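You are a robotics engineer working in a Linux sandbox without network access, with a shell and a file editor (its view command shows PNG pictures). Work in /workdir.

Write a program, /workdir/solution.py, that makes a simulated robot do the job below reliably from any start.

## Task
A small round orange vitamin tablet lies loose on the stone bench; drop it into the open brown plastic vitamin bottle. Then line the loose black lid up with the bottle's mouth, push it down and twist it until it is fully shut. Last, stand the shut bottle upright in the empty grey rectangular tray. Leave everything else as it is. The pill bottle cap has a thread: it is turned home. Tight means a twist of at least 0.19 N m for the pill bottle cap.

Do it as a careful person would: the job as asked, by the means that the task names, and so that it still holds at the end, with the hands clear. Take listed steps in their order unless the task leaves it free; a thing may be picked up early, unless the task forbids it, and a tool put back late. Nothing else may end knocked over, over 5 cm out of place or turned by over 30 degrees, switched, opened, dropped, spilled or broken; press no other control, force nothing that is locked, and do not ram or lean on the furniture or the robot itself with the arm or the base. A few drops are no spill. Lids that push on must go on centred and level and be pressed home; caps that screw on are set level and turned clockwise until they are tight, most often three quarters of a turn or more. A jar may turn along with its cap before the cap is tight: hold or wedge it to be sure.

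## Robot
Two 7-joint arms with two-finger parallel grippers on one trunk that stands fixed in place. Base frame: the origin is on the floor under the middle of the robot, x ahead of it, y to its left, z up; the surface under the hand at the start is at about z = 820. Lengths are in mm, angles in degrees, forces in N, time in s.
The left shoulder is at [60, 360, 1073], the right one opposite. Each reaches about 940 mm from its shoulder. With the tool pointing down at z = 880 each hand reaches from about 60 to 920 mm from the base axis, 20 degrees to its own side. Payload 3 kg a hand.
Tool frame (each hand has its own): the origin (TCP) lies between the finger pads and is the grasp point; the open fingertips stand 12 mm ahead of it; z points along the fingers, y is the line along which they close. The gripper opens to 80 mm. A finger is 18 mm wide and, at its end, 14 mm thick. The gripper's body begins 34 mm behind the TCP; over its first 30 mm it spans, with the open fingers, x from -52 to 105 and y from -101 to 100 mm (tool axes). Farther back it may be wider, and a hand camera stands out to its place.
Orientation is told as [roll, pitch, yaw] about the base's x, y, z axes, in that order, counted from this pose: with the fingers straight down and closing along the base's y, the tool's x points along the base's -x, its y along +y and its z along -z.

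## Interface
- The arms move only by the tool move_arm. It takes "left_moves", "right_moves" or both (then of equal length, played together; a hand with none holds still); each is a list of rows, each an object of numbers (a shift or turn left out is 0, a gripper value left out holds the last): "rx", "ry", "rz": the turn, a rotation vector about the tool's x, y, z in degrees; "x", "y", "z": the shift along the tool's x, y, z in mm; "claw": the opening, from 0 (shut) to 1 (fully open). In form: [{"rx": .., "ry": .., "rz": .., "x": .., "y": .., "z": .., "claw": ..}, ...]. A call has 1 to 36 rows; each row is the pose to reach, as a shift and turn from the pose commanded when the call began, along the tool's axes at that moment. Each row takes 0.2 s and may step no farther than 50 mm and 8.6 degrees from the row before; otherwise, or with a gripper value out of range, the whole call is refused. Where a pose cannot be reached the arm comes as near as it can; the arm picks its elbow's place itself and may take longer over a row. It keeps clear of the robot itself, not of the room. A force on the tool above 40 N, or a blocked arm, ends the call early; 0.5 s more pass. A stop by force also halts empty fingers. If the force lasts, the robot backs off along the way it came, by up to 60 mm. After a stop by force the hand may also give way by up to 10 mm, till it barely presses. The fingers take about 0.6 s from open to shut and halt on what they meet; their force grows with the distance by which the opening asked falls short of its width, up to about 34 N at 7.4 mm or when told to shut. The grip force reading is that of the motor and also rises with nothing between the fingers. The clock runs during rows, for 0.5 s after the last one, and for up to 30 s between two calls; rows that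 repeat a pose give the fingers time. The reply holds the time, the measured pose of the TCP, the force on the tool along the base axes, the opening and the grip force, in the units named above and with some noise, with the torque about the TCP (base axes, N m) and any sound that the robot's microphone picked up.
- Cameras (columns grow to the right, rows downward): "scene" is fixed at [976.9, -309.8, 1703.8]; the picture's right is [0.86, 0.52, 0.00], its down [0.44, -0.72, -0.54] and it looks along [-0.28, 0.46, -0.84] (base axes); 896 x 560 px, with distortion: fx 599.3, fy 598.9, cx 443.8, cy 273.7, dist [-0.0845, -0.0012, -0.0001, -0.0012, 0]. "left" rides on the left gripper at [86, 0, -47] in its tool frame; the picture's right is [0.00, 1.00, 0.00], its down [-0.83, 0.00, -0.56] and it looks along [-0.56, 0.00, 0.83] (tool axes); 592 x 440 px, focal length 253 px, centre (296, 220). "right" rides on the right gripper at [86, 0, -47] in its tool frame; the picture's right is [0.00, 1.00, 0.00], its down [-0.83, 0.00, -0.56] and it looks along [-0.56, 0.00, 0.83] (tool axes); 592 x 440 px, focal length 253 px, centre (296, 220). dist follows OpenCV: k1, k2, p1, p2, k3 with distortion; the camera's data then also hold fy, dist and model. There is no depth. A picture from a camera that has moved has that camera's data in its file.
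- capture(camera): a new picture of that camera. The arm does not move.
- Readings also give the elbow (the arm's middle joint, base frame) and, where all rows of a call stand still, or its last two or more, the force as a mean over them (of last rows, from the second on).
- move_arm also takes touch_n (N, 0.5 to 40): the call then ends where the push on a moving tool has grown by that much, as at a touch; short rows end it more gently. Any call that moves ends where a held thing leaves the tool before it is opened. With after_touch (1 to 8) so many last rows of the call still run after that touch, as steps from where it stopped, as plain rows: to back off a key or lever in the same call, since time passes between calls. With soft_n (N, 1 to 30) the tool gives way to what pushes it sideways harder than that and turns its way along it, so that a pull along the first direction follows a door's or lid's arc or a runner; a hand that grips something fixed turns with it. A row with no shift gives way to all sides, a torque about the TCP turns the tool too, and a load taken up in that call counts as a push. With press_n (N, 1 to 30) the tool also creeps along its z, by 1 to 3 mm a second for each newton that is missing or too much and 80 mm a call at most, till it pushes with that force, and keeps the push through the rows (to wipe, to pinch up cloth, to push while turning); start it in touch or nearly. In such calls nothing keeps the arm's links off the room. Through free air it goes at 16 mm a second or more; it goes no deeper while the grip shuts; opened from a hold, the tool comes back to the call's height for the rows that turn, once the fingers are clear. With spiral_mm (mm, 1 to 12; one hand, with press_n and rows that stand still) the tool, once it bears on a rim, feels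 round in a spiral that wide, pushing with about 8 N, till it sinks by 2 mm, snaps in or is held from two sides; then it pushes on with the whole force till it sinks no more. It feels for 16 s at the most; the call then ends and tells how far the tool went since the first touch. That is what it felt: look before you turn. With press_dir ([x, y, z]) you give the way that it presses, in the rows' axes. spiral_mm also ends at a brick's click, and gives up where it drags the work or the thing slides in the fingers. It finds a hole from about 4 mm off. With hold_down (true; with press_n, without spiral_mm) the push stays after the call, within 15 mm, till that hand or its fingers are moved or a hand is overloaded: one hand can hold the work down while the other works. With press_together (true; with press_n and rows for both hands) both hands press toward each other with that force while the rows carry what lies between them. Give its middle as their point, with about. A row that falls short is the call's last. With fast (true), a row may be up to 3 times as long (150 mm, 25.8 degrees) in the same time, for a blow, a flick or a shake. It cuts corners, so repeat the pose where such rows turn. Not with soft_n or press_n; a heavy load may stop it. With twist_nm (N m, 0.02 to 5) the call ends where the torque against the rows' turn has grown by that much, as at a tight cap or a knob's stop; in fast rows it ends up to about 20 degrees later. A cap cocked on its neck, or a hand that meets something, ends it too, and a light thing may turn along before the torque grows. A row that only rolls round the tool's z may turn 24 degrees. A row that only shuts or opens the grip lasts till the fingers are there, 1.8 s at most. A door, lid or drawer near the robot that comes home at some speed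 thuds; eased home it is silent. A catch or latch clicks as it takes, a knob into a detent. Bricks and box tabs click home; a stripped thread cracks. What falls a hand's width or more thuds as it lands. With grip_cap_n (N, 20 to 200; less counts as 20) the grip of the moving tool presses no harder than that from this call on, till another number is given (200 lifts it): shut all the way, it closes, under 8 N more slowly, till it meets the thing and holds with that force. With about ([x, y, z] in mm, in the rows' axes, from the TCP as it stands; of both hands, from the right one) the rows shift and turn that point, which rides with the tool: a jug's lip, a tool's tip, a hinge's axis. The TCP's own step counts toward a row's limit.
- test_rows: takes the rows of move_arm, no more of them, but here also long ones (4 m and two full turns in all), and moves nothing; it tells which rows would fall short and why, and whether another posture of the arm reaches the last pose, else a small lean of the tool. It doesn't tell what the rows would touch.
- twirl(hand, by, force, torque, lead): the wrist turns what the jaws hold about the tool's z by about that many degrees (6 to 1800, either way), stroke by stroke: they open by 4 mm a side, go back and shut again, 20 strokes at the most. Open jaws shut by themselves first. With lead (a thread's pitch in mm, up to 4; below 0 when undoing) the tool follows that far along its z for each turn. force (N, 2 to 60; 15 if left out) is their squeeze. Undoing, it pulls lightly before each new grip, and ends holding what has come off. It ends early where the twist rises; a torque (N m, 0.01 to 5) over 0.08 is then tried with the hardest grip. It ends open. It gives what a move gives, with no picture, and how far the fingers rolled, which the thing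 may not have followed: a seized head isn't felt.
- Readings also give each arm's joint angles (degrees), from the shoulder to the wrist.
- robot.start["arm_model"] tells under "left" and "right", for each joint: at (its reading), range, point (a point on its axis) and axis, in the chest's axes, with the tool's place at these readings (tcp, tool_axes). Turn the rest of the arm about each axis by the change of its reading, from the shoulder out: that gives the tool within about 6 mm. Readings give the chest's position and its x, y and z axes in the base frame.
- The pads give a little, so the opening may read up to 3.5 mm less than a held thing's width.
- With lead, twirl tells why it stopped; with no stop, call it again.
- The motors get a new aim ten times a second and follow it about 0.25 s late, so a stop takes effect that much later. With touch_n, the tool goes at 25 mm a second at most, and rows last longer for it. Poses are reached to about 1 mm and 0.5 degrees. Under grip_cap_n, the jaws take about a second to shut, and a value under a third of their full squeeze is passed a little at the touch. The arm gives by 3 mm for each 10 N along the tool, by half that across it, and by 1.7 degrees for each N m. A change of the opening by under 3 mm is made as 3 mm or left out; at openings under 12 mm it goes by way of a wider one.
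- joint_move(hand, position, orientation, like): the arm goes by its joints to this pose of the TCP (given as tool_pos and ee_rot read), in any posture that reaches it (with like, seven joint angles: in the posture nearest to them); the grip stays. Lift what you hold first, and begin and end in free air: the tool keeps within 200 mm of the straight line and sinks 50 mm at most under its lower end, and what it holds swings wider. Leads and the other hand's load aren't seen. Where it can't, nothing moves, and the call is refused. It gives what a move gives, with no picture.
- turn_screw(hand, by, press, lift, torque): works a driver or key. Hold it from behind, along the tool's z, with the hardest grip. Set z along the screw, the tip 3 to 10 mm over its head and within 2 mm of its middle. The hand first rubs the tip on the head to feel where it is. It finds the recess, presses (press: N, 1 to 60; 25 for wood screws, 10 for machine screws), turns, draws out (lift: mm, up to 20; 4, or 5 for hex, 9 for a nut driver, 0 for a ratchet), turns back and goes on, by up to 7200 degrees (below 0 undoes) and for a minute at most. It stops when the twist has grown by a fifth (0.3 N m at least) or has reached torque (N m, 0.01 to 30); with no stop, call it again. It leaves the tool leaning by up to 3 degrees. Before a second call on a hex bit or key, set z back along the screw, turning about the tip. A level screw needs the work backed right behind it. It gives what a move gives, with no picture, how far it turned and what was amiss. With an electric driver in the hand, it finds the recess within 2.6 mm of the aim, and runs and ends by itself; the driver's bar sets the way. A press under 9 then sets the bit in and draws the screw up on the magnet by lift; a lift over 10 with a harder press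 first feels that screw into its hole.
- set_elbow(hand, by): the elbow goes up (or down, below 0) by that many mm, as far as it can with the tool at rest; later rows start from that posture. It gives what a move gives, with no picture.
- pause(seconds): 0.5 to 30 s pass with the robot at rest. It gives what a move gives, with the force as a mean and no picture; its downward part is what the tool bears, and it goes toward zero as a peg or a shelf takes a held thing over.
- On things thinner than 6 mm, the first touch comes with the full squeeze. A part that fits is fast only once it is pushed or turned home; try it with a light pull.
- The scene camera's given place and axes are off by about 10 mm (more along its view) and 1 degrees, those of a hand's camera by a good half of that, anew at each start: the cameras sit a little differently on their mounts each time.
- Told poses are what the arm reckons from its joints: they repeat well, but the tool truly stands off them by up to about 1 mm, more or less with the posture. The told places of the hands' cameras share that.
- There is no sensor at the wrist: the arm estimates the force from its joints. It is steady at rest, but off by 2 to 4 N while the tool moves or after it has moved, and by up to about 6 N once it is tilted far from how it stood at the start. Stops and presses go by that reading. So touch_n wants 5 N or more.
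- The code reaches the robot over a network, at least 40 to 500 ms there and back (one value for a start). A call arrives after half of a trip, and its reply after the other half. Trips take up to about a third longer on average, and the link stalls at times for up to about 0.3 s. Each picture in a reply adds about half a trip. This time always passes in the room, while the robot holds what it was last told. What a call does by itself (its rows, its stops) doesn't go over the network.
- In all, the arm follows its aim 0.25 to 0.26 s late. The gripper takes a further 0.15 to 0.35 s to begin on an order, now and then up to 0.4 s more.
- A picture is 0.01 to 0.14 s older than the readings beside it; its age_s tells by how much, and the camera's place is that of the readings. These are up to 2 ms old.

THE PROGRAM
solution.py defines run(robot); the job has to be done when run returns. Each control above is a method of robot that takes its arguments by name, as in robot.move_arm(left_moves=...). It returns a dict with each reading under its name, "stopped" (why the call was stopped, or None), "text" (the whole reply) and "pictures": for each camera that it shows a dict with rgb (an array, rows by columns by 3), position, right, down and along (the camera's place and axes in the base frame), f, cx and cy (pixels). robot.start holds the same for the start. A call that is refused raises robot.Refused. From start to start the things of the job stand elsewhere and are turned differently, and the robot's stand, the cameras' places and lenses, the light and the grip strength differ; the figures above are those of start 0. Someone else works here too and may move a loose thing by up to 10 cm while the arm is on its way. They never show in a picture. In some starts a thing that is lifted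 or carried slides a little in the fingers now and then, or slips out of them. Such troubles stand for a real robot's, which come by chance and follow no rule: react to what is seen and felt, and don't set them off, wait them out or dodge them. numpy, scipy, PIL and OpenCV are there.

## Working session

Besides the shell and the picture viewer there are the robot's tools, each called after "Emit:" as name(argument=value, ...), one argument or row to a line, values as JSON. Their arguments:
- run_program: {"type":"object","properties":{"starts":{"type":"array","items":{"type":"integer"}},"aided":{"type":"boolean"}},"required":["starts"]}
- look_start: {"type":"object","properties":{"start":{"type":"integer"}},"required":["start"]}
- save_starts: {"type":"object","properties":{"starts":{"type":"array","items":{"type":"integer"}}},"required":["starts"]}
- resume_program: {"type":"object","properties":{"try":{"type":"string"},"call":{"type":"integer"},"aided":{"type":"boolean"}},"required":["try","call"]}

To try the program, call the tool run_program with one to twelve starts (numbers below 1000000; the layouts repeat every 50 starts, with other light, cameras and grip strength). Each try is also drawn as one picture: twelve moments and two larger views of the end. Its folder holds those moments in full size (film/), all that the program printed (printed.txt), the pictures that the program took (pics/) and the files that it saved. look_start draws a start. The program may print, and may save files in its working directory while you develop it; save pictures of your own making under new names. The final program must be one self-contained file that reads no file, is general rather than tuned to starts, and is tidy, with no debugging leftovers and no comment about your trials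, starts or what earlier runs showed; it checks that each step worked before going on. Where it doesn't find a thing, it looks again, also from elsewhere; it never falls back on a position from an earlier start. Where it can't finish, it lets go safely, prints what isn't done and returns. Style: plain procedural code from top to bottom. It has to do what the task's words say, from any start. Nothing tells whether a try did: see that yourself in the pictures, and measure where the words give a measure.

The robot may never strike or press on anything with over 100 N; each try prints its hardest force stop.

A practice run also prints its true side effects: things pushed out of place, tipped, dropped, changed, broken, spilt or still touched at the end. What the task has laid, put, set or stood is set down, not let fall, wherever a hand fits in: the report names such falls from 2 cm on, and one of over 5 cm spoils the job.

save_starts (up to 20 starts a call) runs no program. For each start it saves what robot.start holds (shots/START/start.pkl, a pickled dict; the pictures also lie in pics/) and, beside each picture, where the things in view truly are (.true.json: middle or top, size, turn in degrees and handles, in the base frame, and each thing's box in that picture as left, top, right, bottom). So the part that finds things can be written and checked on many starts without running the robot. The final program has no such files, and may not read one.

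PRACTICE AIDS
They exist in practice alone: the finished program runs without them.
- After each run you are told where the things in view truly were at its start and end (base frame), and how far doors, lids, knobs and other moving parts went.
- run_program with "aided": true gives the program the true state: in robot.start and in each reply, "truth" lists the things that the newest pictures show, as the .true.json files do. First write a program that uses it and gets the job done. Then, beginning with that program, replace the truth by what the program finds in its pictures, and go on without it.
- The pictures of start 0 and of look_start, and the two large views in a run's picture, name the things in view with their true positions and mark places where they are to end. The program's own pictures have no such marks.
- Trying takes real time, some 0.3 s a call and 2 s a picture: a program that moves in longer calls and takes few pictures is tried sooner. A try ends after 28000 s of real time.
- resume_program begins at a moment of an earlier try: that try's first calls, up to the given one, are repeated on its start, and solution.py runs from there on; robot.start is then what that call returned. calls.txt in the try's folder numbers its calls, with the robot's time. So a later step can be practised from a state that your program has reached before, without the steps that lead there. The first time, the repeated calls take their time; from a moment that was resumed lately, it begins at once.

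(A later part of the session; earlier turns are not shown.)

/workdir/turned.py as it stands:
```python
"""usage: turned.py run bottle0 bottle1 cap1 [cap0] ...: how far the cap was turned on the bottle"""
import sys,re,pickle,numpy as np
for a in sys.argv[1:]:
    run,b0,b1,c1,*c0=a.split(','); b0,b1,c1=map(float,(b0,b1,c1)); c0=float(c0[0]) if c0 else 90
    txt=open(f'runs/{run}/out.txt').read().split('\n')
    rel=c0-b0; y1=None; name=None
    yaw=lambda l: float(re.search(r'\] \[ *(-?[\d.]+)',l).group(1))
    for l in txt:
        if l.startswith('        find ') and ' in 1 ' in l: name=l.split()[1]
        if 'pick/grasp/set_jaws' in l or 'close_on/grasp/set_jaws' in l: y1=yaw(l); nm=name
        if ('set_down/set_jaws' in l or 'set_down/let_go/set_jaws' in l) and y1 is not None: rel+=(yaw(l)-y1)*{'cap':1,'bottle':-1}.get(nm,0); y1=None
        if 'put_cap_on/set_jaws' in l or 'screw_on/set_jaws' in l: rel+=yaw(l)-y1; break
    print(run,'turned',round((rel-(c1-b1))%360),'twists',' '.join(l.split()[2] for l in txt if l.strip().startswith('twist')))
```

Emit:
run_program(
  starts=[20,21,22,23,24,25,26,27,28,29,30,31],
)

```text
start 20: the program ran to its end; ended at 352 s after 214 calls; force stops 0; side effects: none; picture: runs/038_start20/film.png
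truly, at the start (base frame, mm): chewable tablet middle [699.0, -292.0, 823.0], turned -92.0 degrees; pill bottle middle [799.0, -12.0, 860.0], turned 51.0 degrees; unit2 drawer3 in tray top [711.0, 475.0, 824.0], turned -43.0 degrees; pill bottle cap middle [730.0, 130.0, 828.0], turned 90.0 degrees; drawer tray middle [711.0, 475.0, 837.0], turned -43.0 degrees; serum bottle dropper middle [960.0, -310.0, 893.0], turned -100.0 degrees
truly, at the end (base frame, mm): pill bottle middle [710.0, 473.0, 864.0], turned 2.0 degrees; unit2 drawer3 in tray top [711.0, 475.0, 824.0], turned -43.0 degrees; pill bottle cap middle [710.0, 473.0, 899.0], turned -124.0 degrees; drawer tray middle [711.0, 475.0, 837.0], turned -43.0 degrees
truly, parts that move: face care drawer slides from 0 (shut) to 390 (open) mm: 0 at the start, 0 to 0 on the way, 0 at the end; cosmetics fridge door turns from 0 (shut) to 110 (open) degrees: 0 at the start, 0 to 0 on the way, 0 at the end; hand care drawer slides from 0 (shut) to 390 (open) mm: 0 at the start, 0 to 0 on the way, 0 at the end; wax heat dial turns from 0 (shut) to 160 (open) degrees: 0 at the start, 0 to 0 on the way, 0 at the end; steamer switch turns from -10 (shut) to 10 (open) degrees: -10 at the start, -10 to -10 on the way, -10 at the end; steamer lid turns from 0 (shut) to 105 (open) degrees: -0 at the start, -0 to -0 on the way, -0 at the end; foot care drawer slides from 0 (shut) to 390 (open) mm: 0 at the start, 0 to 0 on the way, 0 at the end; mask drawer slides from 0 (shut) to 390 (open) mm: 0 at the start, 0 to 0 on the way, 0 at the end
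115 ['stopped in row 3 (left hand): the held thing left the tool; the commanded pose is now the measured one']
115 Setback: the cap slipped out of the fingers
352 The shut bottle stands in the tray with the tablet in it.

start 21: the program ran to its end; ended at 229 s after 148 calls; force stops 0; side effects: none; picture: runs/038_start21/film.png
truly, at the start (base frame, mm): chewable tablet middle [676.0, -222.0, 823.0], turned 77.0 degrees; pill bottle middle [785.0, -218.0, 860.0], turned 34.0 degrees; unit2 drawer3 in tray top [717.0, 327.0, 824.0], turned 12.0 degrees; pill bottle cap middle [680.0, 30.0, 828.0], turned 90.0 degrees; drawer tray middle [717.0, 327.0, 837.0], turned 12.0 degrees; ring middle [888.0, 309.0, 828.0], turned 90.0 degrees; bangle middle [912.0, 252.0, 831.0], turned 90.0 degrees; wax spatula middle [910.0, 140.0, 821.0], turned 93.0 degrees; wax pot middle [910.0, 50.0, 856.0], turned -90.0 degrees; trinket dish middle [910.0, 280.0, 829.0], turned 94.0 degrees
truly, at the end (base frame, mm): pill bottle middle [717.0, 327.0, 864.0], turned 15.0 degrees; unit2 drawer3 in tray top [717.0, 327.0, 824.0], turned 12.0 degrees; pill bottle cap middle [717.0, 327.0, 899.0], turned -104.0 degrees; drawer tray middle [717.0, 327.0, 837.0], turned 12.0 degrees
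truly, parts that move: face care drawer slides from 0 (shut) to 390 (open) mm: 0 at the start, 0 to 0 on the way, 0 at the end; cosmetics fridge door turns from 0 (shut) to 110 (open) degrees: 0 at the start, 0 to 0 on the way, 0 at the end; hand care drawer slides from 0 (shut) to 390 (open) mm: 0 at the start, 0 to 0 on the way, 0 at the end; steamer switch turns from -10 (shut) to 10 (open) degrees: -10 at the start, -10 to -10 on the way, -10 at the end; lipstick drawer slides from 0 (shut) to 390 (open) mm: 0 at the start, 0 to 0 on the way, 0 at the end; ultrasonic start button slides from 0 (shut) to 3 (open) mm: -0 at the start, -0 to -0 on the way, -0 at the end; wax heat dial turns from 0 (shut) to 160 (open) degrees: 0 at the start, 0 to 0 on the way, 0 at the end; steamer lid turns from 0 (shut) to 105 (open) degrees: -0 at the start, -0 to -0 on the way, -0 at the end
229 The shut bottle stands in the tray with the tablet in it.

start 22: the program ran to its end; ended at 262 s after 157 calls; force stops 0; side effects: none; picture: runs/038_start22/film.png
truly, at the start (base frame, mm): chewable tablet middle [651.0, -294.0, 823.0], turned 164.0 degrees; pill bottle middle [586.0, 116.0, 860.0], turned -30.0 degrees; unit2 drawer3 in tray top [689.0, 462.0, 824.0], turned 54.0 degrees; drawer tray middle [689.0, 462.0, 837.0], turned 54.0 degrees; pill bottle cap middle [680.0, 130.0, 828.0], turned 90.0 degrees; ring middle [888.0, 409.0, 828.0], turned 90.0 degrees
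truly, at the end (base frame, mm): pill bottle middle [689.0, 461.0, 864.0], turned -50.0 degrees; unit2 drawer3 in tray top [689.0, 462.0, 824.0], turned 54.0 degrees; pill bottle cap middle [689.0, 461.0, 899.0], turned -84.0 degrees; drawer tray middle [689.0, 462.0, 837.0], turned 54.0 degrees
truly, parts that move: cosmetics fridge door turns from 0 (shut) to 110 (open) degrees: 0 at the start, 0 to 0 on the way, 0 at the end; face care drawer slides from 0 (shut) to 390 (open) mm: 0 at the start, 0 to 0 on the way, 0 at the end; ultrasonic start button slides from 0 (shut) to 3 (open) mm: -0 at the start, -0 to -0 on the way, -0 at the end; hand care drawer slides from 0 (shut) to 390 (open) mm: 0 at the start, 0 to 0 on the way, 0 at the end; wax heat dial turns from 0 (shut) to 160 (open) degrees: 0 at the start, 0 to 0 on the way, 0 at the end; steamer switch turns from -10 (shut) to 10 (open) degrees: -10 at the start, -10 to -10 on the way, -10 at the end; foot care drawer slides from 0 (shut) to 390 (open) mm: 0 at the start, 0 to 0 on the way, 0 at the end; mask drawer slides from 0 (shut) to 390 (open) mm: 0 at the start, 0 to 0 on the way, 0 at the end
262 The shut bottle stands in the tray with the tablet in it.

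start 23: the program ran to its end; ended at 255 s after 160 calls; force stops 0; side effects: none; picture: runs/038_start23/film.png
truly, at the start (base frame, mm): chewable tablet middle [601.0, -375.0, 823.0], turned 147.0 degrees; pill bottle middle [812.0, -73.0, 860.0], turned -137.0 degrees; unit2 drawer3 in tray top [644.0, 344.0, 824.0], turned -100.0 degrees; pill bottle cap middle [680.0, 30.0, 828.0], turned 90.0 degrees; drawer tray middle [644.0, 344.0, 837.0], turned -100.0 degrees; wax pot middle [910.0, 50.0, 856.0], turned -90.0 degrees; wax spatula middle [910.0, 140.0, 821.0], turned 93.0 degrees; bangle middle [912.0, 252.0, 831.0], turned 90.0 degrees; ring middle [888.0, 309.0, 828.0], turned 90.0 degrees; trinket dish middle [910.0, 280.0, 829.0], turned 94.0 degrees
truly, at the end (base frame, mm): pill bottle middle [645.0, 344.0, 864.0], turned -175.0 degrees; unit2 drawer3 in tray top [644.0, 344.0, 824.0], turned -100.0 degrees; pill bottle cap middle [645.0, 344.0, 899.0], turned -119.0 degrees; drawer tray middle [644.0, 344.0, 837.0], turned -100.0 degrees
truly, parts that move: face care drawer slides from 0 (shut) to 390 (open) mm: 0 at the start, 0 to 0 on the way, 0 at the end; cosmetics fridge door turns from 0 (shut) to 110 (open) degrees: 0 at the start, 0 to 0 on the way, 0 at the end; hand care drawer slides from 0 (shut) to 390 (open) mm: 0 at the start, 0 to 0 on the way, 0 at the end; steamer switch turns from -10 (shut) to 10 (open) degrees: -10 at the start, -10 to -10 on the way, -10 at the end; lipstick drawer slides from 0 (shut) to 390 (open) mm: 0 at the start, 0 to 0 on the way, 0 at the end; ultrasonic start button slides from 0 (shut) to 3 (open) mm: -0 at the start, -0 to -0 on the way, -0 at the end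; wax heat dial turns from 0 (shut) to 160 (open) degrees: 0 at the start, 0 to 0 on the way, 0 at the end; wax warmer lid turns from 0 (shut) to 105 (open) degrees: -0 at the start, -0 to -0 on the way, -0 at the end
255 The shut bottle stands in the tray with the tablet in it.

start 24: the program ran to its end; ended at 259 s after 150 calls; force stops 0; side effects: none; picture: runs/038_start24/film.png
truly, at the start (base frame, mm): chewable tablet middle [579.0, -248.0, 823.0], turned 16.0 degrees; pill bottle middle [608.0, -135.0, 860.0], turned 96.0 degrees; unit2 drawer3 in tray top [655.0, 432.0, 824.0], turned 54.0 degrees; drawer tray middle [655.0, 432.0, 837.0], turned 54.0 degrees; pill bottle cap middle [680.0, 30.0, 828.0], turned 90.0 degrees; serum bottle dropper middle [910.0, -410.0, 893.0], turned -100.0 degrees
truly, at the end (base frame, mm): pill bottle middle [655.0, 432.0, 864.0], turned 75.0 degrees; unit2 drawer3 in tray top [655.0, 432.0, 824.0], turned 54.0 degrees; pill bottle cap middle [655.0, 432.0, 899.0], turned -106.0 degrees; drawer tray middle [655.0, 432.0, 837.0], turned 54.0 degrees
truly, parts that move: face care drawer slides from 0 (shut) to 390 (open) mm: 0 at the start, 0 to 0 on the way, 0 at the end; cosmetics fridge door turns from 0 (shut) to 110 (open) degrees: 0 at the start, 0 to 0 on the way, 0 at the end; hand care drawer slides from 0 (shut) to 390 (open) mm: 0 at the start, 0 to 0 on the way, 0 at the end; steamer switch turns from -10 (shut) to 10 (open) degrees: -10 at the start, -10 to -10 on the way, -10 at the end; lipstick drawer slides from 0 (shut) to 390 (open) mm: 0 at the start, 0 to 0 on the way, 0 at the end; ultrasonic start button slides from 0 (shut) to 3 (open) mm: -0 at the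 start, -0 to -0 on the way, -0 at the end; wax heat dial turns from 0 (shut) to 160 (open) degrees: 0 at the start, 0 to 0 on the way, 0 at the end; foot care drawer slides from 0 (shut) to 390 (open) mm: 0 at the start, 0 to 0 on the way, 0 at the end
259 The shut bottle stands in the tray with the tablet in it.

start 25: the program ran to its end; ended at 313 s after 155 calls; force stops 0; side effects: none; picture: runs/038_start25/film.png
truly, at the start (base frame, mm): chewable tablet middle [627.0, -245.0, 823.0], turned -19.0 degrees; pill bottle middle [806.0, -103.0, 860.0], turned -20.0 degrees; unit2 drawer3 in tray top [696.0, 383.0, 824.0], turned 137.0 degrees; drawer tray middle [696.0, 383.0, 837.0], turned 137.0 degrees; pill bottle cap middle [730.0, 80.0, 828.0], turned 90.0 degrees
truly, at the end (base frame, mm): pill bottle middle [696.0, 385.0, 864.0], turned -45.0 degrees; unit2 drawer3 in tray top [696.0, 383.0, 824.0], turned 137.0 degrees; pill bottle cap middle [696.0, 385.0, 899.0], turned -97.0 degrees; drawer tray middle [696.0, 383.0, 837.0], turned 137.0 degrees
truly, parts that move: face care drawer slides from 0 (shut) to 390 (open) mm: 0 at the start, 0 to 0 on the way, 0 at the end; cosmetics fridge door turns from 0 (shut) to 110 (open) degrees: 0 at the start, 0 to 0 on the way, 0 at the end; lipstick drawer slides from 0 (shut) to 390 (open) mm: 0 at the start, 0 to 0 on the way, 0 at the end; hand care drawer slides from 0 (shut) to 390 (open) mm: 0 at the start, 0 to 0 on the way, 0 at the end; steamer switch turns from -10 (shut) to 10 (open) degrees: -10 at the start, -10 to -10 on the way, -10 at the end; wax heat dial turns from 0 (shut) to 160 (open) degrees: 0 at the start, 0 to 0 on the way, 0 at the end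; steamer lid turns from 0 (shut) to 105 (open) degrees: -0 at the start, -0 to -0 on the way, -0 at the end; foot care drawer slides from 0 (shut) to 390 (open) mm: 0 at the start, 0 to 0 on the way, 0 at the end
313 The shut bottle stands in the tray with the tablet in it.

start 26: the program ran to its end; ended at 313 s after 181 calls; force stops 0; side effects: none; picture: runs/038_start26/film.png
truly, at the start (base frame, mm): chewable tablet middle [586.0, -424.0, 823.0], turned 69.0 degrees; pill bottle middle [580.0, 74.0, 860.0], turned -49.0 degrees; unit2 drawer3 in tray top [703.0, 308.0, 824.0], turned 111.0 degrees; pill bottle cap middle [680.0, 80.0, 828.0], turned 90.0 degrees; drawer tray middle [703.0, 308.0, 837.0], turned 111.0 degrees
truly, at the end (base frame, mm): pill bottle middle [705.0, 307.0, 864.0], turned -77.0 degrees; unit2 drawer3 in tray top [703.0, 308.0, 824.0], turned 111.0 degrees; pill bottle cap middle [705.0, 307.0, 899.0], turned -96.0 degrees; drawer tray middle [703.0, 308.0, 837.0], turned 111.0 degrees
truly, parts that move: cosmetics fridge door turns from 0 (shut) to 110 (open) degrees: 0 at the start, 0 to 0 on the way, 0 at the end; face care drawer slides from 0 (shut) to 390 (open) mm: 0 at the start, 0 to 0 on the way, 0 at the end; steamer switch turns from -10 (shut) to 10 (open) degrees: -10 at the start, -10 to -10 on the way, -10 at the end; ultrasonic start button slides from 0 (shut) to 3 (open) mm: -0 at the start, -0 to -0 on the way, -0 at the end; lipstick drawer slides from 0 (shut) to 390 (open) mm: 0 at the start, 0 to 0 on the way, 0 at the end; hand care drawer slides from 0 (shut) to 390 (open) mm: 0 at the start, 0 to 0 on the way, 0 at the end; wax heat dial turns from 0 (shut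) to 160 (open) degrees: 0 at the start, 0 to 0 on the way, 0 at the end; foot care drawer slides from 0 (shut) to 390 (open) mm: 0 at the start, 0 to 0 on the way, 0 at the end
67 ['stopped in row 4 (right hand): the held thing left the tool; the commanded pose is now the measured one']
67 Setback: the bottle slipped out of the fingers
313 The shut bottle stands in the tray with the tablet in it.

start 27: the program ran to its end; ended at 269 s after 156 calls; force stops 0; side effects: none; picture: runs/038_start27/film.png
truly, at the start (base frame, mm): chewable tablet middle [709.0, -60.0, 823.0], turned 163.0 degrees; pill bottle middle [624.0, -187.0, 860.0], turned -164.0 degrees; unit2 drawer3 in tray top [669.0, 306.0, 824.0], turned -137.0 degrees; pill bottle cap middle [680.0, 30.0, 828.0], turned 90.0 degrees; drawer tray middle [669.0, 306.0, 837.0], turned -137.0 degrees; wax pot middle [910.0, 50.0, 856.0], turned -90.0 degrees; wax spatula middle [910.0, 140.0, 821.0], turned 93.0 degrees; bangle middle [912.0, 252.0, 831.0], turned 90.0 degrees; ring middle [888.0, 309.0, 828.0], turned 90.0 degrees; trinket dish middle [910.0, 280.0, 829.0], turned 94.0 degrees; ring middle [923.0, 319.0, 828.0], turned 90.0 degrees
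truly, at the end (base frame, mm): pill bottle middle [671.0, 306.0, 864.0], turned 164.0 degrees; unit2 drawer3 in tray top [669.0, 306.0, 824.0], turned -137.0 degrees; pill bottle cap middle [671.0, 306.0, 899.0], turned -119.0 degrees; drawer tray middle [669.0, 306.0, 837.0], turned -137.0 degrees
truly, parts that move: face care drawer slides from 0 (shut) to 390 (open) mm: 0 at the start, 0 to 0 on the way, 0 at the end; cosmetics fridge door turns from 0 (shut) to 110 (open) degrees: 0 at the start, 0 to 0 on the way, 0 at the end; steamer switch turns from -10 (shut) to 10 (open) degrees: -10 at the start, -10 to -10 on the way, -10 at the end; lipstick drawer slides from 0 (shut) to 390 (open) mm: 0 at the start, 0 to 0 on the way, 0 at the end; ultrasonic start button slides from 0 (shut) to 3 (open) mm: -0 at the start, -0 to -0 on the way, -0 at the end; hand care drawer slides from 0 (shut) to 390 (open) mm: 0 at the start, 0 to 0 on the way, 0 at the end; wax heat dial turns from 0 (shut) to 160 (open) degrees: 0 at the start, 0 to 0 on the way, 0 at the end
269 The shut bottle stands in the tray with the tablet in it.

start 28: the program ran to its end; ended at 264 s after 174 calls; force stops 0; side effects: none; picture: runs/038_start28/film.png
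truly, at the start (base frame, mm): chewable tablet middle [735.0, -260.0, 823.0], turned 136.0 degrees; pill bottle middle [714.0, -337.0, 860.0], turned 36.0 degrees; unit2 drawer3 in tray top [694.0, 299.0, 824.0], turned -49.0 degrees; pill bottle cap middle [680.0, 30.0, 828.0], turned 90.0 degrees; drawer tray middle [694.0, 299.0, 837.0], turned -49.0 degrees
truly, at the end (base frame, mm): pill bottle middle [695.0, 299.0, 864.0], turned -15.0 degrees; unit2 drawer3 in tray top [694.0, 299.0, 824.0], turned -50.0 degrees; pill bottle cap middle [695.0, 299.0, 899.0], turned -162.0 degrees; drawer tray middle [694.0, 299.0, 837.0], turned -50.0 degrees
truly, parts that move: face care drawer slides from 0 (shut) to 390 (open) mm: 0 at the start, 0 to 0 on the way, 0 at the end; cosmetics fridge door turns from 0 (shut) to 110 (open) degrees: 0 at the start, 0 to 0 on the way, 0 at the end; hand care drawer slides from 0 (shut) to 390 (open) mm: 0 at the start, 0 to 0 on the way, 0 at the end; steamer switch turns from -10 (shut) to 10 (open) degrees: -10 at the start, -10 to -10 on the way, -10 at the end; lipstick drawer slides from 0 (shut) to 390 (open) mm: 0 at the start, 0 to 0 on the way, 0 at the end; ultrasonic start button slides from 0 (shut) to 3 (open) mm: -0 at the start, -0 to -0 on the way, -0 at the end; wax heat dial turns from 0 (shut) to 160 (open) degrees: 0 at the start, 0 to 0 on the way, 0 at the end; steamer lid turns from 0 (shut) to 105 (open) degrees: -0 at the start, -0 to -0 on the way, -0 at the end
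264 The shut bottle stands in the tray with the tablet in it.

start 29: the program ran to its end; ended at 231 s after 148 calls; force stops 0; side effects: none; picture: runs/038_start29/film.png
truly, at the start (base frame, mm): chewable tablet middle [718.0, -134.0, 823.0], turned -140.0 degrees; pill bottle middle [659.0, 51.0, 860.0], turned 32.0 degrees; unit2 drawer3 in tray top [736.0, 388.0, 824.0], turned 179.0 degrees; drawer tray middle [736.0, 388.0, 837.0], turned 179.0 degrees; pill bottle cap middle [730.0, 80.0, 828.0], turned 90.0 degrees
truly, at the end (base frame, mm): pill bottle middle [736.0, 387.0, 864.0], turned 12.0 degrees; unit2 drawer3 in tray top [736.0, 388.0, 824.0], turned 179.0 degrees; pill bottle cap middle [736.0, 387.0, 899.0], turned -82.0 degrees; drawer tray middle [736.0, 388.0, 837.0], turned 179.0 degrees
truly, parts that move: face care drawer slides from 0 (shut) to 390 (open) mm: 0 at the start, 0 to 0 on the way, 0 at the end; cosmetics fridge door turns from 0 (shut) to 110 (open) degrees: 0 at the start, 0 to 0 on the way, 0 at the end; lipstick drawer slides from 0 (shut) to 390 (open) mm: 0 at the start, 0 to 0 on the way, 0 at the end; hand care drawer slides from 0 (shut) to 390 (open) mm: 0 at the start, 0 to 0 on the way, 0 at the end; foot care drawer slides from 0 (shut) to 390 (open) mm: 0 at the start, 0 to 0 on the way, 0 at the end; steamer switch turns from -10 (shut) to 10 (open) degrees: -10 at the start, -10 to -10 on the way, -10 at the end; wax heat dial turns from 0 (shut) to 160 (open) degrees: 0 at the start, 0 to 0 on the way, 0 at the end; ultrasonic start button slides from 0 (shut) to 3 (open) mm: -0 at the start, -0 to -0 on the way, -0 at the end
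231 The shut bottle stands in the tray with the tablet in it.

start 30: the program ran to its end; ended at 277 s after 178 calls; force stops 0; side effects: none; picture: runs/038_start30/film.png
truly, at the start (base frame, mm): chewable tablet middle [732.0, -479.0, 823.0], turned -40.0 degrees; pill bottle middle [830.0, 37.0, 860.0], turned 106.0 degrees; unit2 drawer3 in tray top [725.0, 300.0, 824.0], turned 34.0 degrees; drawer tray middle [725.0, 300.0, 837.0], turned 34.0 degrees; pill bottle cap middle [730.0, 30.0, 828.0], turned 90.0 degrees
truly, at the end (base frame, mm): pill bottle middle [726.0, 300.0, 864.0], turned 24.0 degrees; unit2 drawer3 in tray top [725.0, 300.0, 824.0], turned 34.0 degrees; pill bottle cap middle [726.0, 300.0, 899.0], turned -135.0 degrees; drawer tray middle [725.0, 300.0, 837.0], turned 34.0 degrees
truly, parts that move: face care drawer slides from 0 (shut) to 390 (open) mm: 0 at the start, 0 to 0 on the way, 0 at the end; hand care drawer slides from 0 (shut) to 390 (open) mm: 0 at the start, 0 to 0 on the way, 0 at the end; lipstick drawer slides from 0 (shut) to 390 (open) mm: 0 at the start, 0 to 0 on the way, 0 at the end; wax heat dial turns from 0 (shut) to 160 (open) degrees: 0 at the start, 0 to 0 on the way, 0 at the end; foot care drawer slides from 0 (shut) to 390 (open) mm: 0 at the start, 0 to 0 on the way, 0 at the end; cosmetics fridge door turns from 0 (shut) to 110 (open) degrees: 0 at the start, 0 to 0 on the way, 0 at the end; steamer switch turns from -10 (shut) to 10 (open) degrees: -10 at the start, -10 to -10 on the way, -10 at the end; ultrasonic start button slides from 0 (shut) to 3 (open) mm: -0 at the start, -0 to -0 on the way, -0 at the end
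277 The shut bottle stands in the tray with the tablet in it.

start 31: the program ran to its end; ended at 302 s after 174 calls; force stops 0; side effects: none; picture: runs/038_start31/film.png
truly, at the start (base frame, mm): chewable tablet middle [710.0, -441.0, 823.0], turned 96.0 degrees; pill bottle middle [840.0, -146.0, 860.0], turned -50.0 degrees; unit2 drawer3 in tray top [755.0, 471.0, 824.0], turned -119.0 degrees; pill bottle cap middle [730.0, 80.0, 828.0], turned 90.0 degrees; drawer tray middle [755.0, 471.0, 837.0], turned -119.0 degrees; serum bottle dropper middle [960.0, -360.0, 893.0], turned -100.0 degrees; serum bottle middle [960.0, -360.0, 852.0], turned -100.0 degrees
truly, at the end (base frame, mm): pill bottle middle [755.0, 472.0, 864.0], turned -136.0 degrees; unit2 drawer3 in tray top [755.0, 471.0, 824.0], turned -119.0 degrees; pill bottle cap middle [755.0, 472.0, 899.0], turned -147.0 degrees; drawer tray middle [755.0, 471.0, 837.0], turned -119.0 degrees
truly, parts that move: face care drawer slides from 0 (shut) to 390 (open) mm: 0 at the start, 0 to 0 on the way, 0 at the end; cosmetics fridge door turns from 0 (shut) to 110 (open) degrees: 0 at the start, 0 to 0 on the way, 0 at the end; lipstick drawer slides from 0 (shut) to 390 (open) mm: 0 at the start, 0 to 0 on the way, 0 at the end; hand care drawer slides from 0 (shut) to 390 (open) mm: 0 at the start, 0 to 0 on the way, 0 at the end; steamer switch turns from -10 (shut) to 10 (open) degrees: -10 at the start, -10 to -10 on the way, -10 at the end; steamer lid turns from 0 (shut) to 105 (open) degrees: -0 at the start, -0 to -0 on the way, -0 at the end; wax heat dial turns from 0 (shut) to 160 (open) degrees: 0 at the start, 0 to 0 on the way, 0 at the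 end; foot care drawer slides from 0 (shut) to 390 (open) mm: 0 at the start, 0 to 0 on the way, 0 at the end
302 The shut bottle stands in the tray with the tablet in it.
```

```bash
cd /workdir; python3 turned.py 038_start20,51,2,-124 038_start21,34,15,-104 038_start22,-30,-50,-84 038_start23,-137,-175,-119 038_start24,96,75,-106 038_start25,-20,-45,-97 038_start26,-49,-77,-96 038_start27,-164,164,-119 038_start28,36,-15,-162 038_start29,32,12,-82 038_start30,106,24,-135 038_start31,-50,-136,-147 | cut -c1-260; for s in 20 21 22 23 24 25 26 27 28 29 30 31; do echo -n "$s: "; grep -E "^ +seat|drop_tablet/(carry|set_jaws)" runs/038_start$s/out.txt | tail -n +2| awk '{ if ($1=="seat") printf "%s ", $0; else printf "%s%s%s ", $5,$6,$7}' | sed 's/  */ /g'; echo; done
```

```text
038_start20 turned 273 twists 0.19 0.03 0.21 0.31 0.28 0.34 0.18 0.36 0.35 0.23 0.49 0.37 0.41 0.14 0.23 0.34 0.52 0.43 0.44 0.41 0.5 0.72 0.42 0.57
038_start21 turned 270 twists 0.1 0.24 0.23 0.15 0.17 0.21 0.1 0.45 0.75 0.66
038_start22 turned 271 twists 0.28 0.32 0.36 0.35 0.41 0.4 0.35 0.47 0.47 0.39 0.55 0.56 0.43 0.56 0.61 0.65
038_start23 turned 270 twists 0.14 0.14 0.14 0.25 0.27 0.17 0.31 0.34 0.33 0.2 0.19 0.51 0.53 0.34 0.4 0.51 0.52 0.62 0.61
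038_start24 turned 270 twists 0.11 0.15 0.17 0.3 0.31 0.39 0.41 0.3 0.33 0.55 0.53 0.59
038_start25 turned 270 twists -0.02 0.1 0.1 -0.01 0.14 0.16 0.23 0.29 0.32 0.26 0.48 0.59 0.58 0.62 0.79
038_start26 turned 275 twists 0.18 0.16 0.2 0.22 0.29 0.28 0.29 0.33 0.28 0.09 0.18 0.21 0.35 0.59 0.48 0.57 0.7
038_start27 turned 269 twists 0.12 0.12 0.14 0.1 0.26 0.25 0.25 0.43 0.6 0.5 0.23 0.17 0.55 0.95 0.89
038_start28 turned 295 twists 0.16 0.11 0.14 0.11 0.23 0.29 0.28 0.29 0.3 0.35 0.37 0.34 0.06 0.07 0.09 0.06 0.14 0.09 0.15 0.2 0.18 0.37 0.33 0.32 0.28 0.2 0.35 0.52 1.01
038_start29 turned 269 twists 0.07 0.15 0.14 0.14 0.15 0.29 0.25 0.34 0.45 0.5 0.69 0.68
038_start30 turned 270 twists 0.27 0.22 0.29 0.36 0.36 0.4 0.49 0.5 0.44 0.38 0.21 0.16 0.22 0.55 0.5 0.44 0.47 0.47 0.47 0.39 0.38 0.37 0.31 0.2 0.21 0.38 0.49 0.55 0.33 0.37 0.52 0.5 0.45 0.37 0.35 0.07
038_start31 turned 259 twists 0.14 0.18 0.14 0.05 -0.02 0.02 0.05 0.0 -0.14 -0.03 0.05 0.06 0.01 -0.02 -0.13 0.01 0.05 0.16 0.12 0.14 0.27 0.3 0.28 0.33 0.4 0.51 0.56 0.28 0.62 0.8
20: [738.7,-6.0,918.7] [738.7,-6.0,918.7] seat [ 0.2 0.3 -9.1] 
21: [679.5,-111.5,919.5] [679.5,-111.4,919.5] seat [ 0.1 0.7 -9.3] 
22: [679.7,23.9,918.3] [679.7,24.0,918.6] seat [ 0.4 -0. -8.6] 
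23: [709.3,-65.8,918.5] [709.3,-65.8,918.6] seat [ 0. 0.1 -9.4] 
24: [679.2,-109.7,917.8] [679.3,-109.7,917.9] seat [ 0.7 -0.2 -0.4] seat spiral [ 2.5 1.7 -9.8] 
25: [738.5,-21.5,917.3] [738.5,-21.4,917.4] seat [-0.3 0. -8.5] 
26: [679.0,-20.7,917.8] [679.0,-20.8,917.7] seat [ 0.3 -0.2 -9. ] 
27: [650.0,-140.0,919.0] [650.1,-140.2,919.0] seat [ 0.1 0.4 -9.9] 
28: [679.1,-110.1,916.9] [679.0,-110.0,917.1] seat [ 0.1 0. -0.8] seat spiral [-1.5 1.5 -8.3] 
29: [722.3,-20.5,917.7] [722.3,-20.5,917.8] seat [ 0.4 -0.1 -9.3] 
30: [709.7,-66.4,918.0] [709.7,-66.3,918.1] seat [-0.1 0.6 -9.6] 
31: [739.5,-21.1,918.4] [739.5,-21.1,918.4] seat [ 0.1 -0.1 -0.5] seat spiral [ 2.5 -0.7 -9. ] 
```

Emit:
run_program(
  starts=[70,71,72,73,74,75,76,77,78,79,80,81],
)

```text
start 70: the program ran to its end; ended at 300 s after 161 calls; force stops 0; side effects: none; picture: runs/039_start70/film.png
truly, at the start (base frame, mm): chewable tablet middle [699.0, -292.0, 823.0], turned -92.0 degrees; pill bottle middle [799.0, -12.0, 860.0], turned 51.0 degrees; unit2 drawer3 in tray top [711.0, 475.0, 824.0], turned -43.0 degrees; drawer tray middle [711.0, 475.0, 837.0], turned -43.0 degrees; pill bottle cap middle [730.0, 130.0, 828.0], turned 90.0 degrees
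truly, at the end (base frame, mm): pill bottle middle [711.0, 476.0, 864.0], turned 30.0 degrees; unit2 drawer3 in tray top [711.0, 475.0, 824.0], turned -43.0 degrees; pill bottle cap middle [711.0, 476.0, 899.0], turned -89.0 degrees; drawer tray middle [711.0, 475.0, 837.0], turned -43.0 degrees
truly, parts that move: face care drawer slides from 0 (shut) to 390 (open) mm: 0 at the start, 0 to 0 on the way, 0 at the end; cosmetics fridge door turns from 0 (shut) to 110 (open) degrees: 0 at the start, 0 to 0 on the way, 0 at the end; hand care drawer slides from 0 (shut) to 390 (open) mm: 0 at the start, 0 to 0 on the way, 0 at the end; wax heat dial turns from 0 (shut) to 160 (open) degrees: 0 at the start, 0 to 0 on the way, 0 at the end; steamer switch turns from -10 (shut) to 10 (open) degrees: -10 at the start, -10 to -10 on the way, -10 at the end; steamer lid turns from 0 (shut) to 105 (open) degrees: -0 at the start, -0 to -0 on the way, -0 at the end; wax warmer lid turns from 0 (shut) to 105 (open) degrees: -0 at the start, -0 to -0 on the way, -0 at the end; foot care drawer slides from 0 (shut) to 390 (open) mm: 0 at the start, 0 to 0 on the way, 0 at the end
300 The shut bottle stands in the tray with the tablet in it.

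start 71: the program ran to its end; ended at 255 s after 151 calls; force stops 0; side effects: none; picture: runs/039_start71/film.png
truly, at the start (base frame, mm): chewable tablet middle [676.0, -222.0, 823.0], turned 77.0 degrees; pill bottle middle [785.0, -218.0, 860.0], turned 34.0 degrees; unit2 drawer3 in tray top [717.0, 327.0, 824.0], turned 12.0 degrees; pill bottle cap middle [680.0, 30.0, 828.0], turned 90.0 degrees; drawer tray middle [717.0, 327.0, 837.0], turned 12.0 degrees
truly, at the end (base frame, mm): pill bottle middle [716.0, 328.0, 864.0], turned 15.0 degrees; unit2 drawer3 in tray top [717.0, 327.0, 824.0], turned 12.0 degrees; pill bottle cap middle [716.0, 328.0, 899.0], turned -107.0 degrees; drawer tray middle [717.0, 327.0, 837.0], turned 12.0 degrees
truly, parts that move: face care drawer slides from 0 (shut) to 390 (open) mm: 0 at the start, 0 to 0 on the way, 0 at the end; cosmetics fridge door turns from 0 (shut) to 110 (open) degrees: 0 at the start, 0 to 0 on the way, 0 at the end; hand care drawer slides from 0 (shut) to 390 (open) mm: 0 at the start, 0 to 0 on the way, 0 at the end; steamer switch turns from -10 (shut) to 10 (open) degrees: -10 at the start, -10 to -10 on the way, -10 at the end; lipstick drawer slides from 0 (shut) to 390 (open) mm: 0 at the start, 0 to 0 on the way, 0 at the end; ultrasonic start button slides from 0 (shut) to 3 (open) mm: -0 at the start, -0 to -0 on the way, -0 at the end; steamer lid turns from 0 (shut) to 105 (open) degrees: -0 at the start, -0 to -0 on the way, -0 at the end; wax heat dial turns from 0 (shut) to 160 (open) degrees: 0 at the start, 0 to 0 on the way, 0 at the end
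255 The shut bottle stands in the tray with the tablet in it.

start 72: the program ran to its end; ended at 256 s after 146 calls; force stops 0; side effects: none; picture: runs/039_start72/film.png
truly, at the start (base frame, mm): chewable tablet middle [651.0, -294.0, 823.0], turned 164.0 degrees; pill bottle middle [586.0, 116.0, 860.0], turned -30.0 degrees; unit2 drawer3 in tray top [689.0, 462.0, 824.0], turned 54.0 degrees; drawer tray middle [689.0, 462.0, 837.0], turned 54.0 degrees; pill bottle cap middle [680.0, 130.0, 828.0], turned 90.0 degrees
truly, at the end (base frame, mm): pill bottle middle [689.0, 463.0, 864.0], turned -53.0 degrees; unit2 drawer3 in tray top [689.0, 462.0, 824.0], turned 54.0 degrees; pill bottle cap middle [689.0, 463.0, 899.0], turned -86.0 degrees; drawer tray middle [689.0, 462.0, 837.0], turned 54.0 degrees
truly, parts that move: cosmetics fridge door turns from 0 (shut) to 110 (open) degrees: 0 at the start, 0 to 0 on the way, 0 at the end; face care drawer slides from 0 (shut) to 390 (open) mm: 0 at the start, 0 to 0 on the way, 0 at the end; ultrasonic start button slides from 0 (shut) to 3 (open) mm: -0 at the start, -0 to -0 on the way, -0 at the end; hand care drawer slides from 0 (shut) to 390 (open) mm: 0 at the start, 0 to 0 on the way, 0 at the end; wax heat dial turns from 0 (shut) to 160 (open) degrees: 0 at the start, 0 to 0 on the way, 0 at the end; steamer switch turns from -10 (shut) to 10 (open) degrees: -10 at the start, -10 to -10 on the way, -10 at the end; foot care drawer slides from 0 (shut) to 390 (open) mm: 0 at the start, 0 to 0 on the way, 0 at the end; mask drawer slides from 0 (shut) to 390 (open) mm: 0 at the start, 0 to 0 on the way, 0 at the end
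256 The shut bottle stands in the tray with the tablet in it.

start 73: the program ran to its end; ended at 260 s after 156 calls; force stops 0; side effects: none; picture: runs/039_start73/film.png
truly, at the start (base frame, mm): chewable tablet middle [601.0, -375.0, 823.0], turned 147.0 degrees; pill bottle middle [812.0, -73.0, 860.0], turned -137.0 degrees; unit2 drawer3 in tray top [644.0, 344.0, 824.0], turned -100.0 degrees; pill bottle cap middle [680.0, 30.0, 828.0], turned 90.0 degrees; drawer tray middle [644.0, 344.0, 837.0], turned -100.0 degrees; serum bottle dropper middle [910.0, -410.0, 893.0], turned -100.0 degrees
truly, at the end (base frame, mm): pill bottle middle [641.0, 345.0, 864.0], turned -165.0 degrees; unit2 drawer3 in tray top [644.0, 344.0, 824.0], turned -100.0 degrees; pill bottle cap middle [641.0, 345.0, 899.0], turned -103.0 degrees; drawer tray middle [644.0, 344.0, 837.0], turned -100.0 degrees
truly, parts that move: face care drawer slides from 0 (shut) to 390 (open) mm: 0 at the start, 0 to 0 on the way, 0 at the end; cosmetics fridge door turns from 0 (shut) to 110 (open) degrees: 0 at the start, 0 to 0 on the way, 0 at the end; hand care drawer slides from 0 (shut) to 390 (open) mm: 0 at the start, 0 to 0 on the way, 0 at the end; steamer switch turns from -10 (shut) to 10 (open) degrees: -10 at the start, -10 to -10 on the way, -10 at the end; lipstick drawer slides from 0 (shut) to 390 (open) mm: 0 at the start, 0 to 0 on the way, 0 at the end; ultrasonic start button slides from 0 (shut) to 3 (open) mm: -0 at the start, -0 to -0 on the way, -0 at the end; wax heat dial turns from 0 (shut) to 160 (open) degrees: 0 at the start, 0 to 0 on the way, 0 at the end; wax warmer lid turns from 0 (shut) to 105 (open) degrees: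 -0 at the start, -0 to -0 on the way, -0 at the end
260 The shut bottle stands in the tray with the tablet in it.

start 74: the program ran to its end; ended at 330 s after 214 calls; force stops 0; side effects: none; picture: runs/039_start74/film.png
truly, at the start (base frame, mm): chewable tablet middle [579.0, -248.0, 823.0], turned 16.0 degrees; pill bottle middle [608.0, -135.0, 860.0], turned 96.0 degrees; unit2 drawer3 in tray top [655.0, 432.0, 824.0], turned 54.0 degrees; pill bottle cap middle [680.0, 30.0, 828.0], turned 90.0 degrees; drawer tray middle [655.0, 432.0, 837.0], turned 54.0 degrees
truly, at the end (base frame, mm): pill bottle middle [655.0, 432.0, 864.0], turned 45.0 degrees; unit2 drawer3 in tray top [655.0, 432.0, 824.0], turned 54.0 degrees; pill bottle cap middle [655.0, 432.0, 899.0], turned -142.0 degrees; drawer tray middle [655.0, 432.0, 837.0], turned 54.0 degrees
truly, parts that move: face care drawer slides from 0 (shut) to 390 (open) mm: 0 at the start, 0 to 0 on the way, 0 at the end; cosmetics fridge door turns from 0 (shut) to 110 (open) degrees: 0 at the start, 0 to 0 on the way, 0 at the end; hand care drawer slides from 0 (shut) to 390 (open) mm: 0 at the start, 0 to 0 on the way, 0 at the end; steamer switch turns from -10 (shut) to 10 (open) degrees: -10 at the start, -10 to -10 on the way, -10 at the end; lipstick drawer slides from 0 (shut) to 390 (open) mm: 0 at the start, 0 to 0 on the way, 0 at the end; ultrasonic start button slides from 0 (shut) to 3 (open) mm: -0 at the start, -0 to -0 on the way, -0 at the end; wax heat dial turns from 0 (shut) to 160 (open) degrees: 0 at the start, 0 to 0 on the way, 0 at the end
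51 ['stopped in row 3 (right hand): the held thing left the tool; the commanded pose is now the measured one']
51 Setback: the bottle slipped out of the fingers
102 ['stopped in row 5 (right hand): the held thing left the tool; the commanded pose is now the measured one']
102 Setback: the bottle slipped out of the fingers
330 The shut bottle stands in the tray with the tablet in it.

start 75: the program ran to its end; ended at 289 s after 150 calls; force stops 0; side effects: none; picture: runs/039_start75/film.png
truly, at the start (base frame, mm): chewable tablet middle [627.0, -245.0, 823.0], turned -19.0 degrees; pill bottle middle [806.0, -103.0, 860.0], turned -20.0 degrees; unit2 drawer3 in tray top [696.0, 383.0, 824.0], turned 137.0 degrees; serum bottle dropper middle [960.0, -360.0, 893.0], turned -100.0 degrees; pill bottle cap middle [730.0, 80.0, 828.0], turned 90.0 degrees; drawer tray middle [696.0, 383.0, 837.0], turned 137.0 degrees
truly, at the end (base frame, mm): pill bottle middle [697.0, 384.0, 864.0], turned -49.0 degrees; unit2 drawer3 in tray top [696.0, 383.0, 824.0], turned 137.0 degrees; pill bottle cap middle [697.0, 384.0, 899.0], turned -100.0 degrees; drawer tray middle [696.0, 383.0, 837.0], turned 137.0 degrees
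truly, parts that move: face care drawer slides from 0 (shut) to 390 (open) mm: 0 at the start, 0 to 0 on the way, 0 at the end; cosmetics fridge door turns from 0 (shut) to 110 (open) degrees: 0 at the start, 0 to 0 on the way, 0 at the end; lipstick drawer slides from 0 (shut) to 390 (open) mm: 0 at the start, 0 to 0 on the way, 0 at the end; hand care drawer slides from 0 (shut) to 390 (open) mm: 0 at the start, 0 to 0 on the way, 0 at the end; steamer switch turns from -10 (shut) to 10 (open) degrees: -10 at the start, -10 to -10 on the way, -10 at the end; wax heat dial turns from 0 (shut) to 160 (open) degrees: 0 at the start, 0 to 0 on the way, 0 at the end; steamer lid turns from 0 (shut) to 105 (open) degrees: -0 at the start, -0 to -0 on the way, -0 at the end; foot care drawer slides from 0 (shut) to 390 (open) mm: 0 at the start, 0 to 0 on the way, 0 at the end
289 The shut bottle stands in the tray with the tablet in it.

start 76: the program ran to its end; ended at 264 s after 157 calls; force stops 0; side effects: none; picture: runs/039_start76/film.png
truly, at the start (base frame, mm): chewable tablet middle [586.0, -424.0, 823.0], turned 69.0 degrees; pill bottle middle [580.0, 74.0, 860.0], turned -49.0 degrees; unit2 drawer3 in tray top [703.0, 308.0, 824.0], turned 111.0 degrees; drawer tray middle [703.0, 308.0, 837.0], turned 111.0 degrees; pill bottle cap middle [680.0, 80.0, 828.0], turned 90.0 degrees
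truly, at the end (base frame, mm): pill bottle middle [705.0, 307.0, 864.0], turned -83.0 degrees; unit2 drawer3 in tray top [703.0, 308.0, 824.0], turned 111.0 degrees; pill bottle cap middle [705.0, 307.0, 899.0], turned -106.0 degrees; drawer tray middle [703.0, 308.0, 837.0], turned 111.0 degrees
truly, parts that move: cosmetics fridge door turns from 0 (shut) to 110 (open) degrees: 0 at the start, 0 to 0 on the way, 0 at the end; face care drawer slides from 0 (shut) to 390 (open) mm: 0 at the start, 0 to 0 on the way, 0 at the end; steamer switch turns from -10 (shut) to 10 (open) degrees: -10 at the start, -10 to -10 on the way, -10 at the end; ultrasonic start button slides from 0 (shut) to 3 (open) mm: -0 at the start, -0 to -0 on the way, -0 at the end; lipstick drawer slides from 0 (shut) to 390 (open) mm: 0 at the start, 0 to 0 on the way, 0 at the end; hand care drawer slides from 0 (shut) to 390 (open) mm: 0 at the start, 0 to 0 on the way, 0 at the end; wax heat dial turns from 0 (shut) to 160 (open) degrees: 0 at the start, 0 to 0 on the way, 0 at the end; foot care drawer slides from 0 (shut) to 390 (open) mm: 0 at the start, 0 to 0 on the way, 0 at the end
264 The shut bottle stands in the tray with the tablet in it.

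start 77: the program ran to its end; ended at 256 s after 152 calls; force stops 0; side effects: none; picture: runs/039_start77/film.png
truly, at the start (base frame, mm): chewable tablet middle [709.0, -60.0, 823.0], turned 163.0 degrees; pill bottle middle [624.0, -187.0, 860.0], turned -165.0 degrees; unit2 drawer3 in tray top [669.0, 306.0, 824.0], turned -137.0 degrees; drawer tray middle [669.0, 306.0, 837.0], turned -137.0 degrees; pill bottle cap middle [680.0, 30.0, 828.0], turned 90.0 degrees
truly, at the end (base frame, mm): pill bottle middle [670.0, 306.0, 864.0], turned -175.0 degrees; unit2 drawer3 in tray top [669.0, 306.0, 824.0], turned -137.0 degrees; pill bottle cap middle [670.0, 306.0, 899.0], turned -104.0 degrees; drawer tray middle [669.0, 306.0, 837.0], turned -137.0 degrees
truly, parts that move: face care drawer slides from 0 (shut) to 390 (open) mm: 0 at the start, 0 to 0 on the way, 0 at the end; cosmetics fridge door turns from 0 (shut) to 110 (open) degrees: 0 at the start, 0 to 0 on the way, 0 at the end; hand care drawer slides from 0 (shut) to 390 (open) mm: 0 at the start, 0 to 0 on the way, 0 at the end; steamer switch turns from -10 (shut) to 10 (open) degrees: -10 at the start, -10 to -10 on the way, -10 at the end; lipstick drawer slides from 0 (shut) to 390 (open) mm: 0 at the start, 0 to 0 on the way, 0 at the end; ultrasonic start button slides from 0 (shut) to 3 (open) mm: -0 at the start, -0 to -0 on the way, -0 at the end; wax heat dial turns from 0 (shut) to 160 (open) degrees: 0 at the start, 0 to 0 on the way, 0 at the end
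256 The shut bottle stands in the tray with the tablet in it.

start 78: the program ran to its end; ended at 255 s after 149 calls; force stops 0; side effects: none; picture: runs/039_start78/film.png
truly, at the start (base frame, mm): chewable tablet middle [735.0, -260.0, 823.0], turned 136.0 degrees; pill bottle middle [714.0, -337.0, 860.0], turned 36.0 degrees; unit2 drawer3 in tray top [694.0, 299.0, 824.0], turned -49.0 degrees; pill bottle cap middle [680.0, 30.0, 828.0], turned 90.0 degrees
truly, at the end (base frame, mm): pill bottle middle [694.0, 301.0, 864.0], turned 12.0 degrees; unit2 drawer3 in tray top [694.0, 299.0, 824.0], turned -49.0 degrees; pill bottle cap middle [694.0, 301.0, 899.0], turned -110.0 degrees; drawer tray middle [694.0, 299.0, 837.0], turned -49.0 degrees
truly, parts that move: face care drawer slides from 0 (shut) to 390 (open) mm: 0 at the start, 0 to 0 on the way, 0 at the end; cosmetics fridge door turns from 0 (shut) to 110 (open) degrees: 0 at the start, 0 to 0 on the way, 0 at the end; hand care drawer slides from 0 (shut) to 390 (open) mm: 0 at the start, 0 to 0 on the way, 0 at the end; steamer switch turns from -10 (shut) to 10 (open) degrees: -10 at the start, -10 to -10 on the way, -10 at the end; lipstick drawer slides from 0 (shut) to 390 (open) mm: 0 at the start, 0 to 0 on the way, 0 at the end; ultrasonic start button slides from 0 (shut) to 3 (open) mm: -0 at the start, -0 to -0 on the way, -0 at the end; wax heat dial turns from 0 (shut) to 160 (open) degrees: 0 at the start, 0 to 0 on the way, 0 at the end; steamer lid turns from 0 (shut) to 105 (open) degrees: -0 at the start, -0 to -0 on the way, -0 at the end
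255 The shut bottle stands in the tray with the tablet in it.

start 79: the program ran to its end; ended at 234 s after 147 calls; force stops 0; side effects: none; picture: runs/039_start79/film.png
truly, at the start (base frame, mm): chewable tablet middle [718.0, -134.0, 823.0], turned -141.0 degrees; pill bottle middle [659.0, 51.0, 860.0], turned 32.0 degrees; unit2 drawer3 in tray top [736.0, 388.0, 824.0], turned 179.0 degrees; drawer tray middle [736.0, 388.0, 837.0], turned 179.0 degrees
truly, at the end (base frame, mm): pill bottle middle [737.0, 389.0, 864.0], turned 15.0 degrees; unit2 drawer3 in tray top [736.0, 388.0, 824.0], turned 179.0 degrees; pill bottle cap middle [737.0, 389.0, 899.0], turned -80.0 degrees; drawer tray middle [736.0, 388.0, 837.0], turned 179.0 degrees
truly, parts that move: face care drawer slides from 0 (shut) to 390 (open) mm: 0 at the start, 0 to 0 on the way, 0 at the end; cosmetics fridge door turns from 0 (shut) to 110 (open) degrees: 0 at the start, 0 to 0 on the way, 0 at the end; lipstick drawer slides from 0 (shut) to 390 (open) mm: 0 at the start, 0 to 0 on the way, 0 at the end; hand care drawer slides from 0 (shut) to 390 (open) mm: 0 at the start, 0 to 0 on the way, 0 at the end; foot care drawer slides from 0 (shut) to 390 (open) mm: 0 at the start, 0 to 0 on the way, 0 at the end; wax heat dial turns from 0 (shut) to 160 (open) degrees: 0 at the start, 0 to 0 on the way, 0 at the end; ultrasonic start button slides from 0 (shut) to 3 (open) mm: -0 at the start, -0 to -0 on the way, -0 at the end
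234 The shut bottle stands in the tray with the tablet in it.

start 80: the program ran to its end; ended at 272 s after 159 calls; force stops 0; side effects: none; picture: runs/039_start80/film.png
truly, at the start (base frame, mm): chewable tablet middle [732.0, -479.0, 823.0], turned -40.0 degrees; pill bottle middle [830.0, 37.0, 860.0], turned 106.0 degrees; unit2 drawer3 in tray top [725.0, 300.0, 824.0], turned 34.0 degrees; drawer tray middle [725.0, 300.0, 837.0], turned 34.0 degrees; pill bottle cap middle [730.0, 30.0, 828.0], turned 90.0 degrees
truly, at the end (base frame, mm): pill bottle middle [724.0, 300.0, 864.0], turned 90.0 degrees; unit2 drawer3 in tray top [725.0, 300.0, 824.0], turned 34.0 degrees; pill bottle cap middle [724.0, 300.0, 899.0], turned -67.0 degrees; drawer tray middle [725.0, 300.0, 837.0], turned 34.0 degrees
truly, parts that move: face care drawer slides from 0 (shut) to 390 (open) mm: 0 at the start, 0 to 0 on the way, 0 at the end; hand care drawer slides from 0 (shut) to 390 (open) mm: 0 at the start, 0 to 0 on the way, 0 at the end; lipstick drawer slides from 0 (shut) to 390 (open) mm: 0 at the start, 0 to 0 on the way, 0 at the end; wax heat dial turns from 0 (shut) to 160 (open) degrees: 0 at the start, 0 to 0 on the way, 0 at the end; foot care drawer slides from 0 (shut) to 390 (open) mm: 0 at the start, 0 to 0 on the way, 0 at the end; cosmetics fridge door turns from 0 (shut) to 110 (open) degrees: 0 at the start, 0 to 0 on the way, 0 at the end; steamer switch turns from -10 (shut) to 10 (open) degrees: -10 at the start, -10 to -10 on the way, -10 at the end; ultrasonic start button slides from 0 (shut) to 3 (open) mm: -0 at the start, -0 to -0 on the way, -0 at the end
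272 The shut bottle stands in the tray with the tablet in it.

start 81: the program ran to its end; ended at 257 s after 156 calls; force stops 0; side effects: none; picture: runs/039_start81/film.png
truly, at the start (base frame, mm): chewable tablet middle [710.0, -441.0, 823.0], turned 96.0 degrees; pill bottle middle [840.0, -146.0, 860.0], turned -50.0 degrees; unit2 drawer3 in tray top [755.0, 471.0, 824.0], turned -119.0 degrees
truly, at the end (base frame, mm): pill bottle middle [755.0, 473.0, 864.0], turned -82.0 degrees; unit2 drawer3 in tray top [755.0, 471.0, 824.0], turned -119.0 degrees; pill bottle cap middle [755.0, 473.0, 899.0], turned -95.0 degrees; drawer tray middle [755.0, 471.0, 837.0], turned -119.0 degrees
truly, parts that move: face care drawer slides from 0 (shut) to 390 (open) mm: 0 at the start, 0 to 0 on the way, 0 at the end; cosmetics fridge door turns from 0 (shut) to 110 (open) degrees: 0 at the start, 0 to 0 on the way, 0 at the end; lipstick drawer slides from 0 (shut) to 390 (open) mm: 0 at the start, 0 to 0 on the way, 0 at the end; hand care drawer slides from 0 (shut) to 390 (open) mm: 0 at the start, 0 to 0 on the way, 0 at the end; steamer switch turns from -10 (shut) to 10 (open) degrees: -10 at the start, -10 to -10 on the way, -10 at the end; steamer lid turns from 0 (shut) to 105 (open) degrees: -0 at the start, -0 to -0 on the way, -0 at the end; wax heat dial turns from 0 (shut) to 160 (open) degrees: 0 at the start, 0 to 0 on the way, 0 at the end; foot care drawer slides from 0 (shut) to 390 (open) mm: 0 at the start, 0 to 0 on the way, 0 at the end
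257 The shut bottle stands in the tray with the tablet in it.
```

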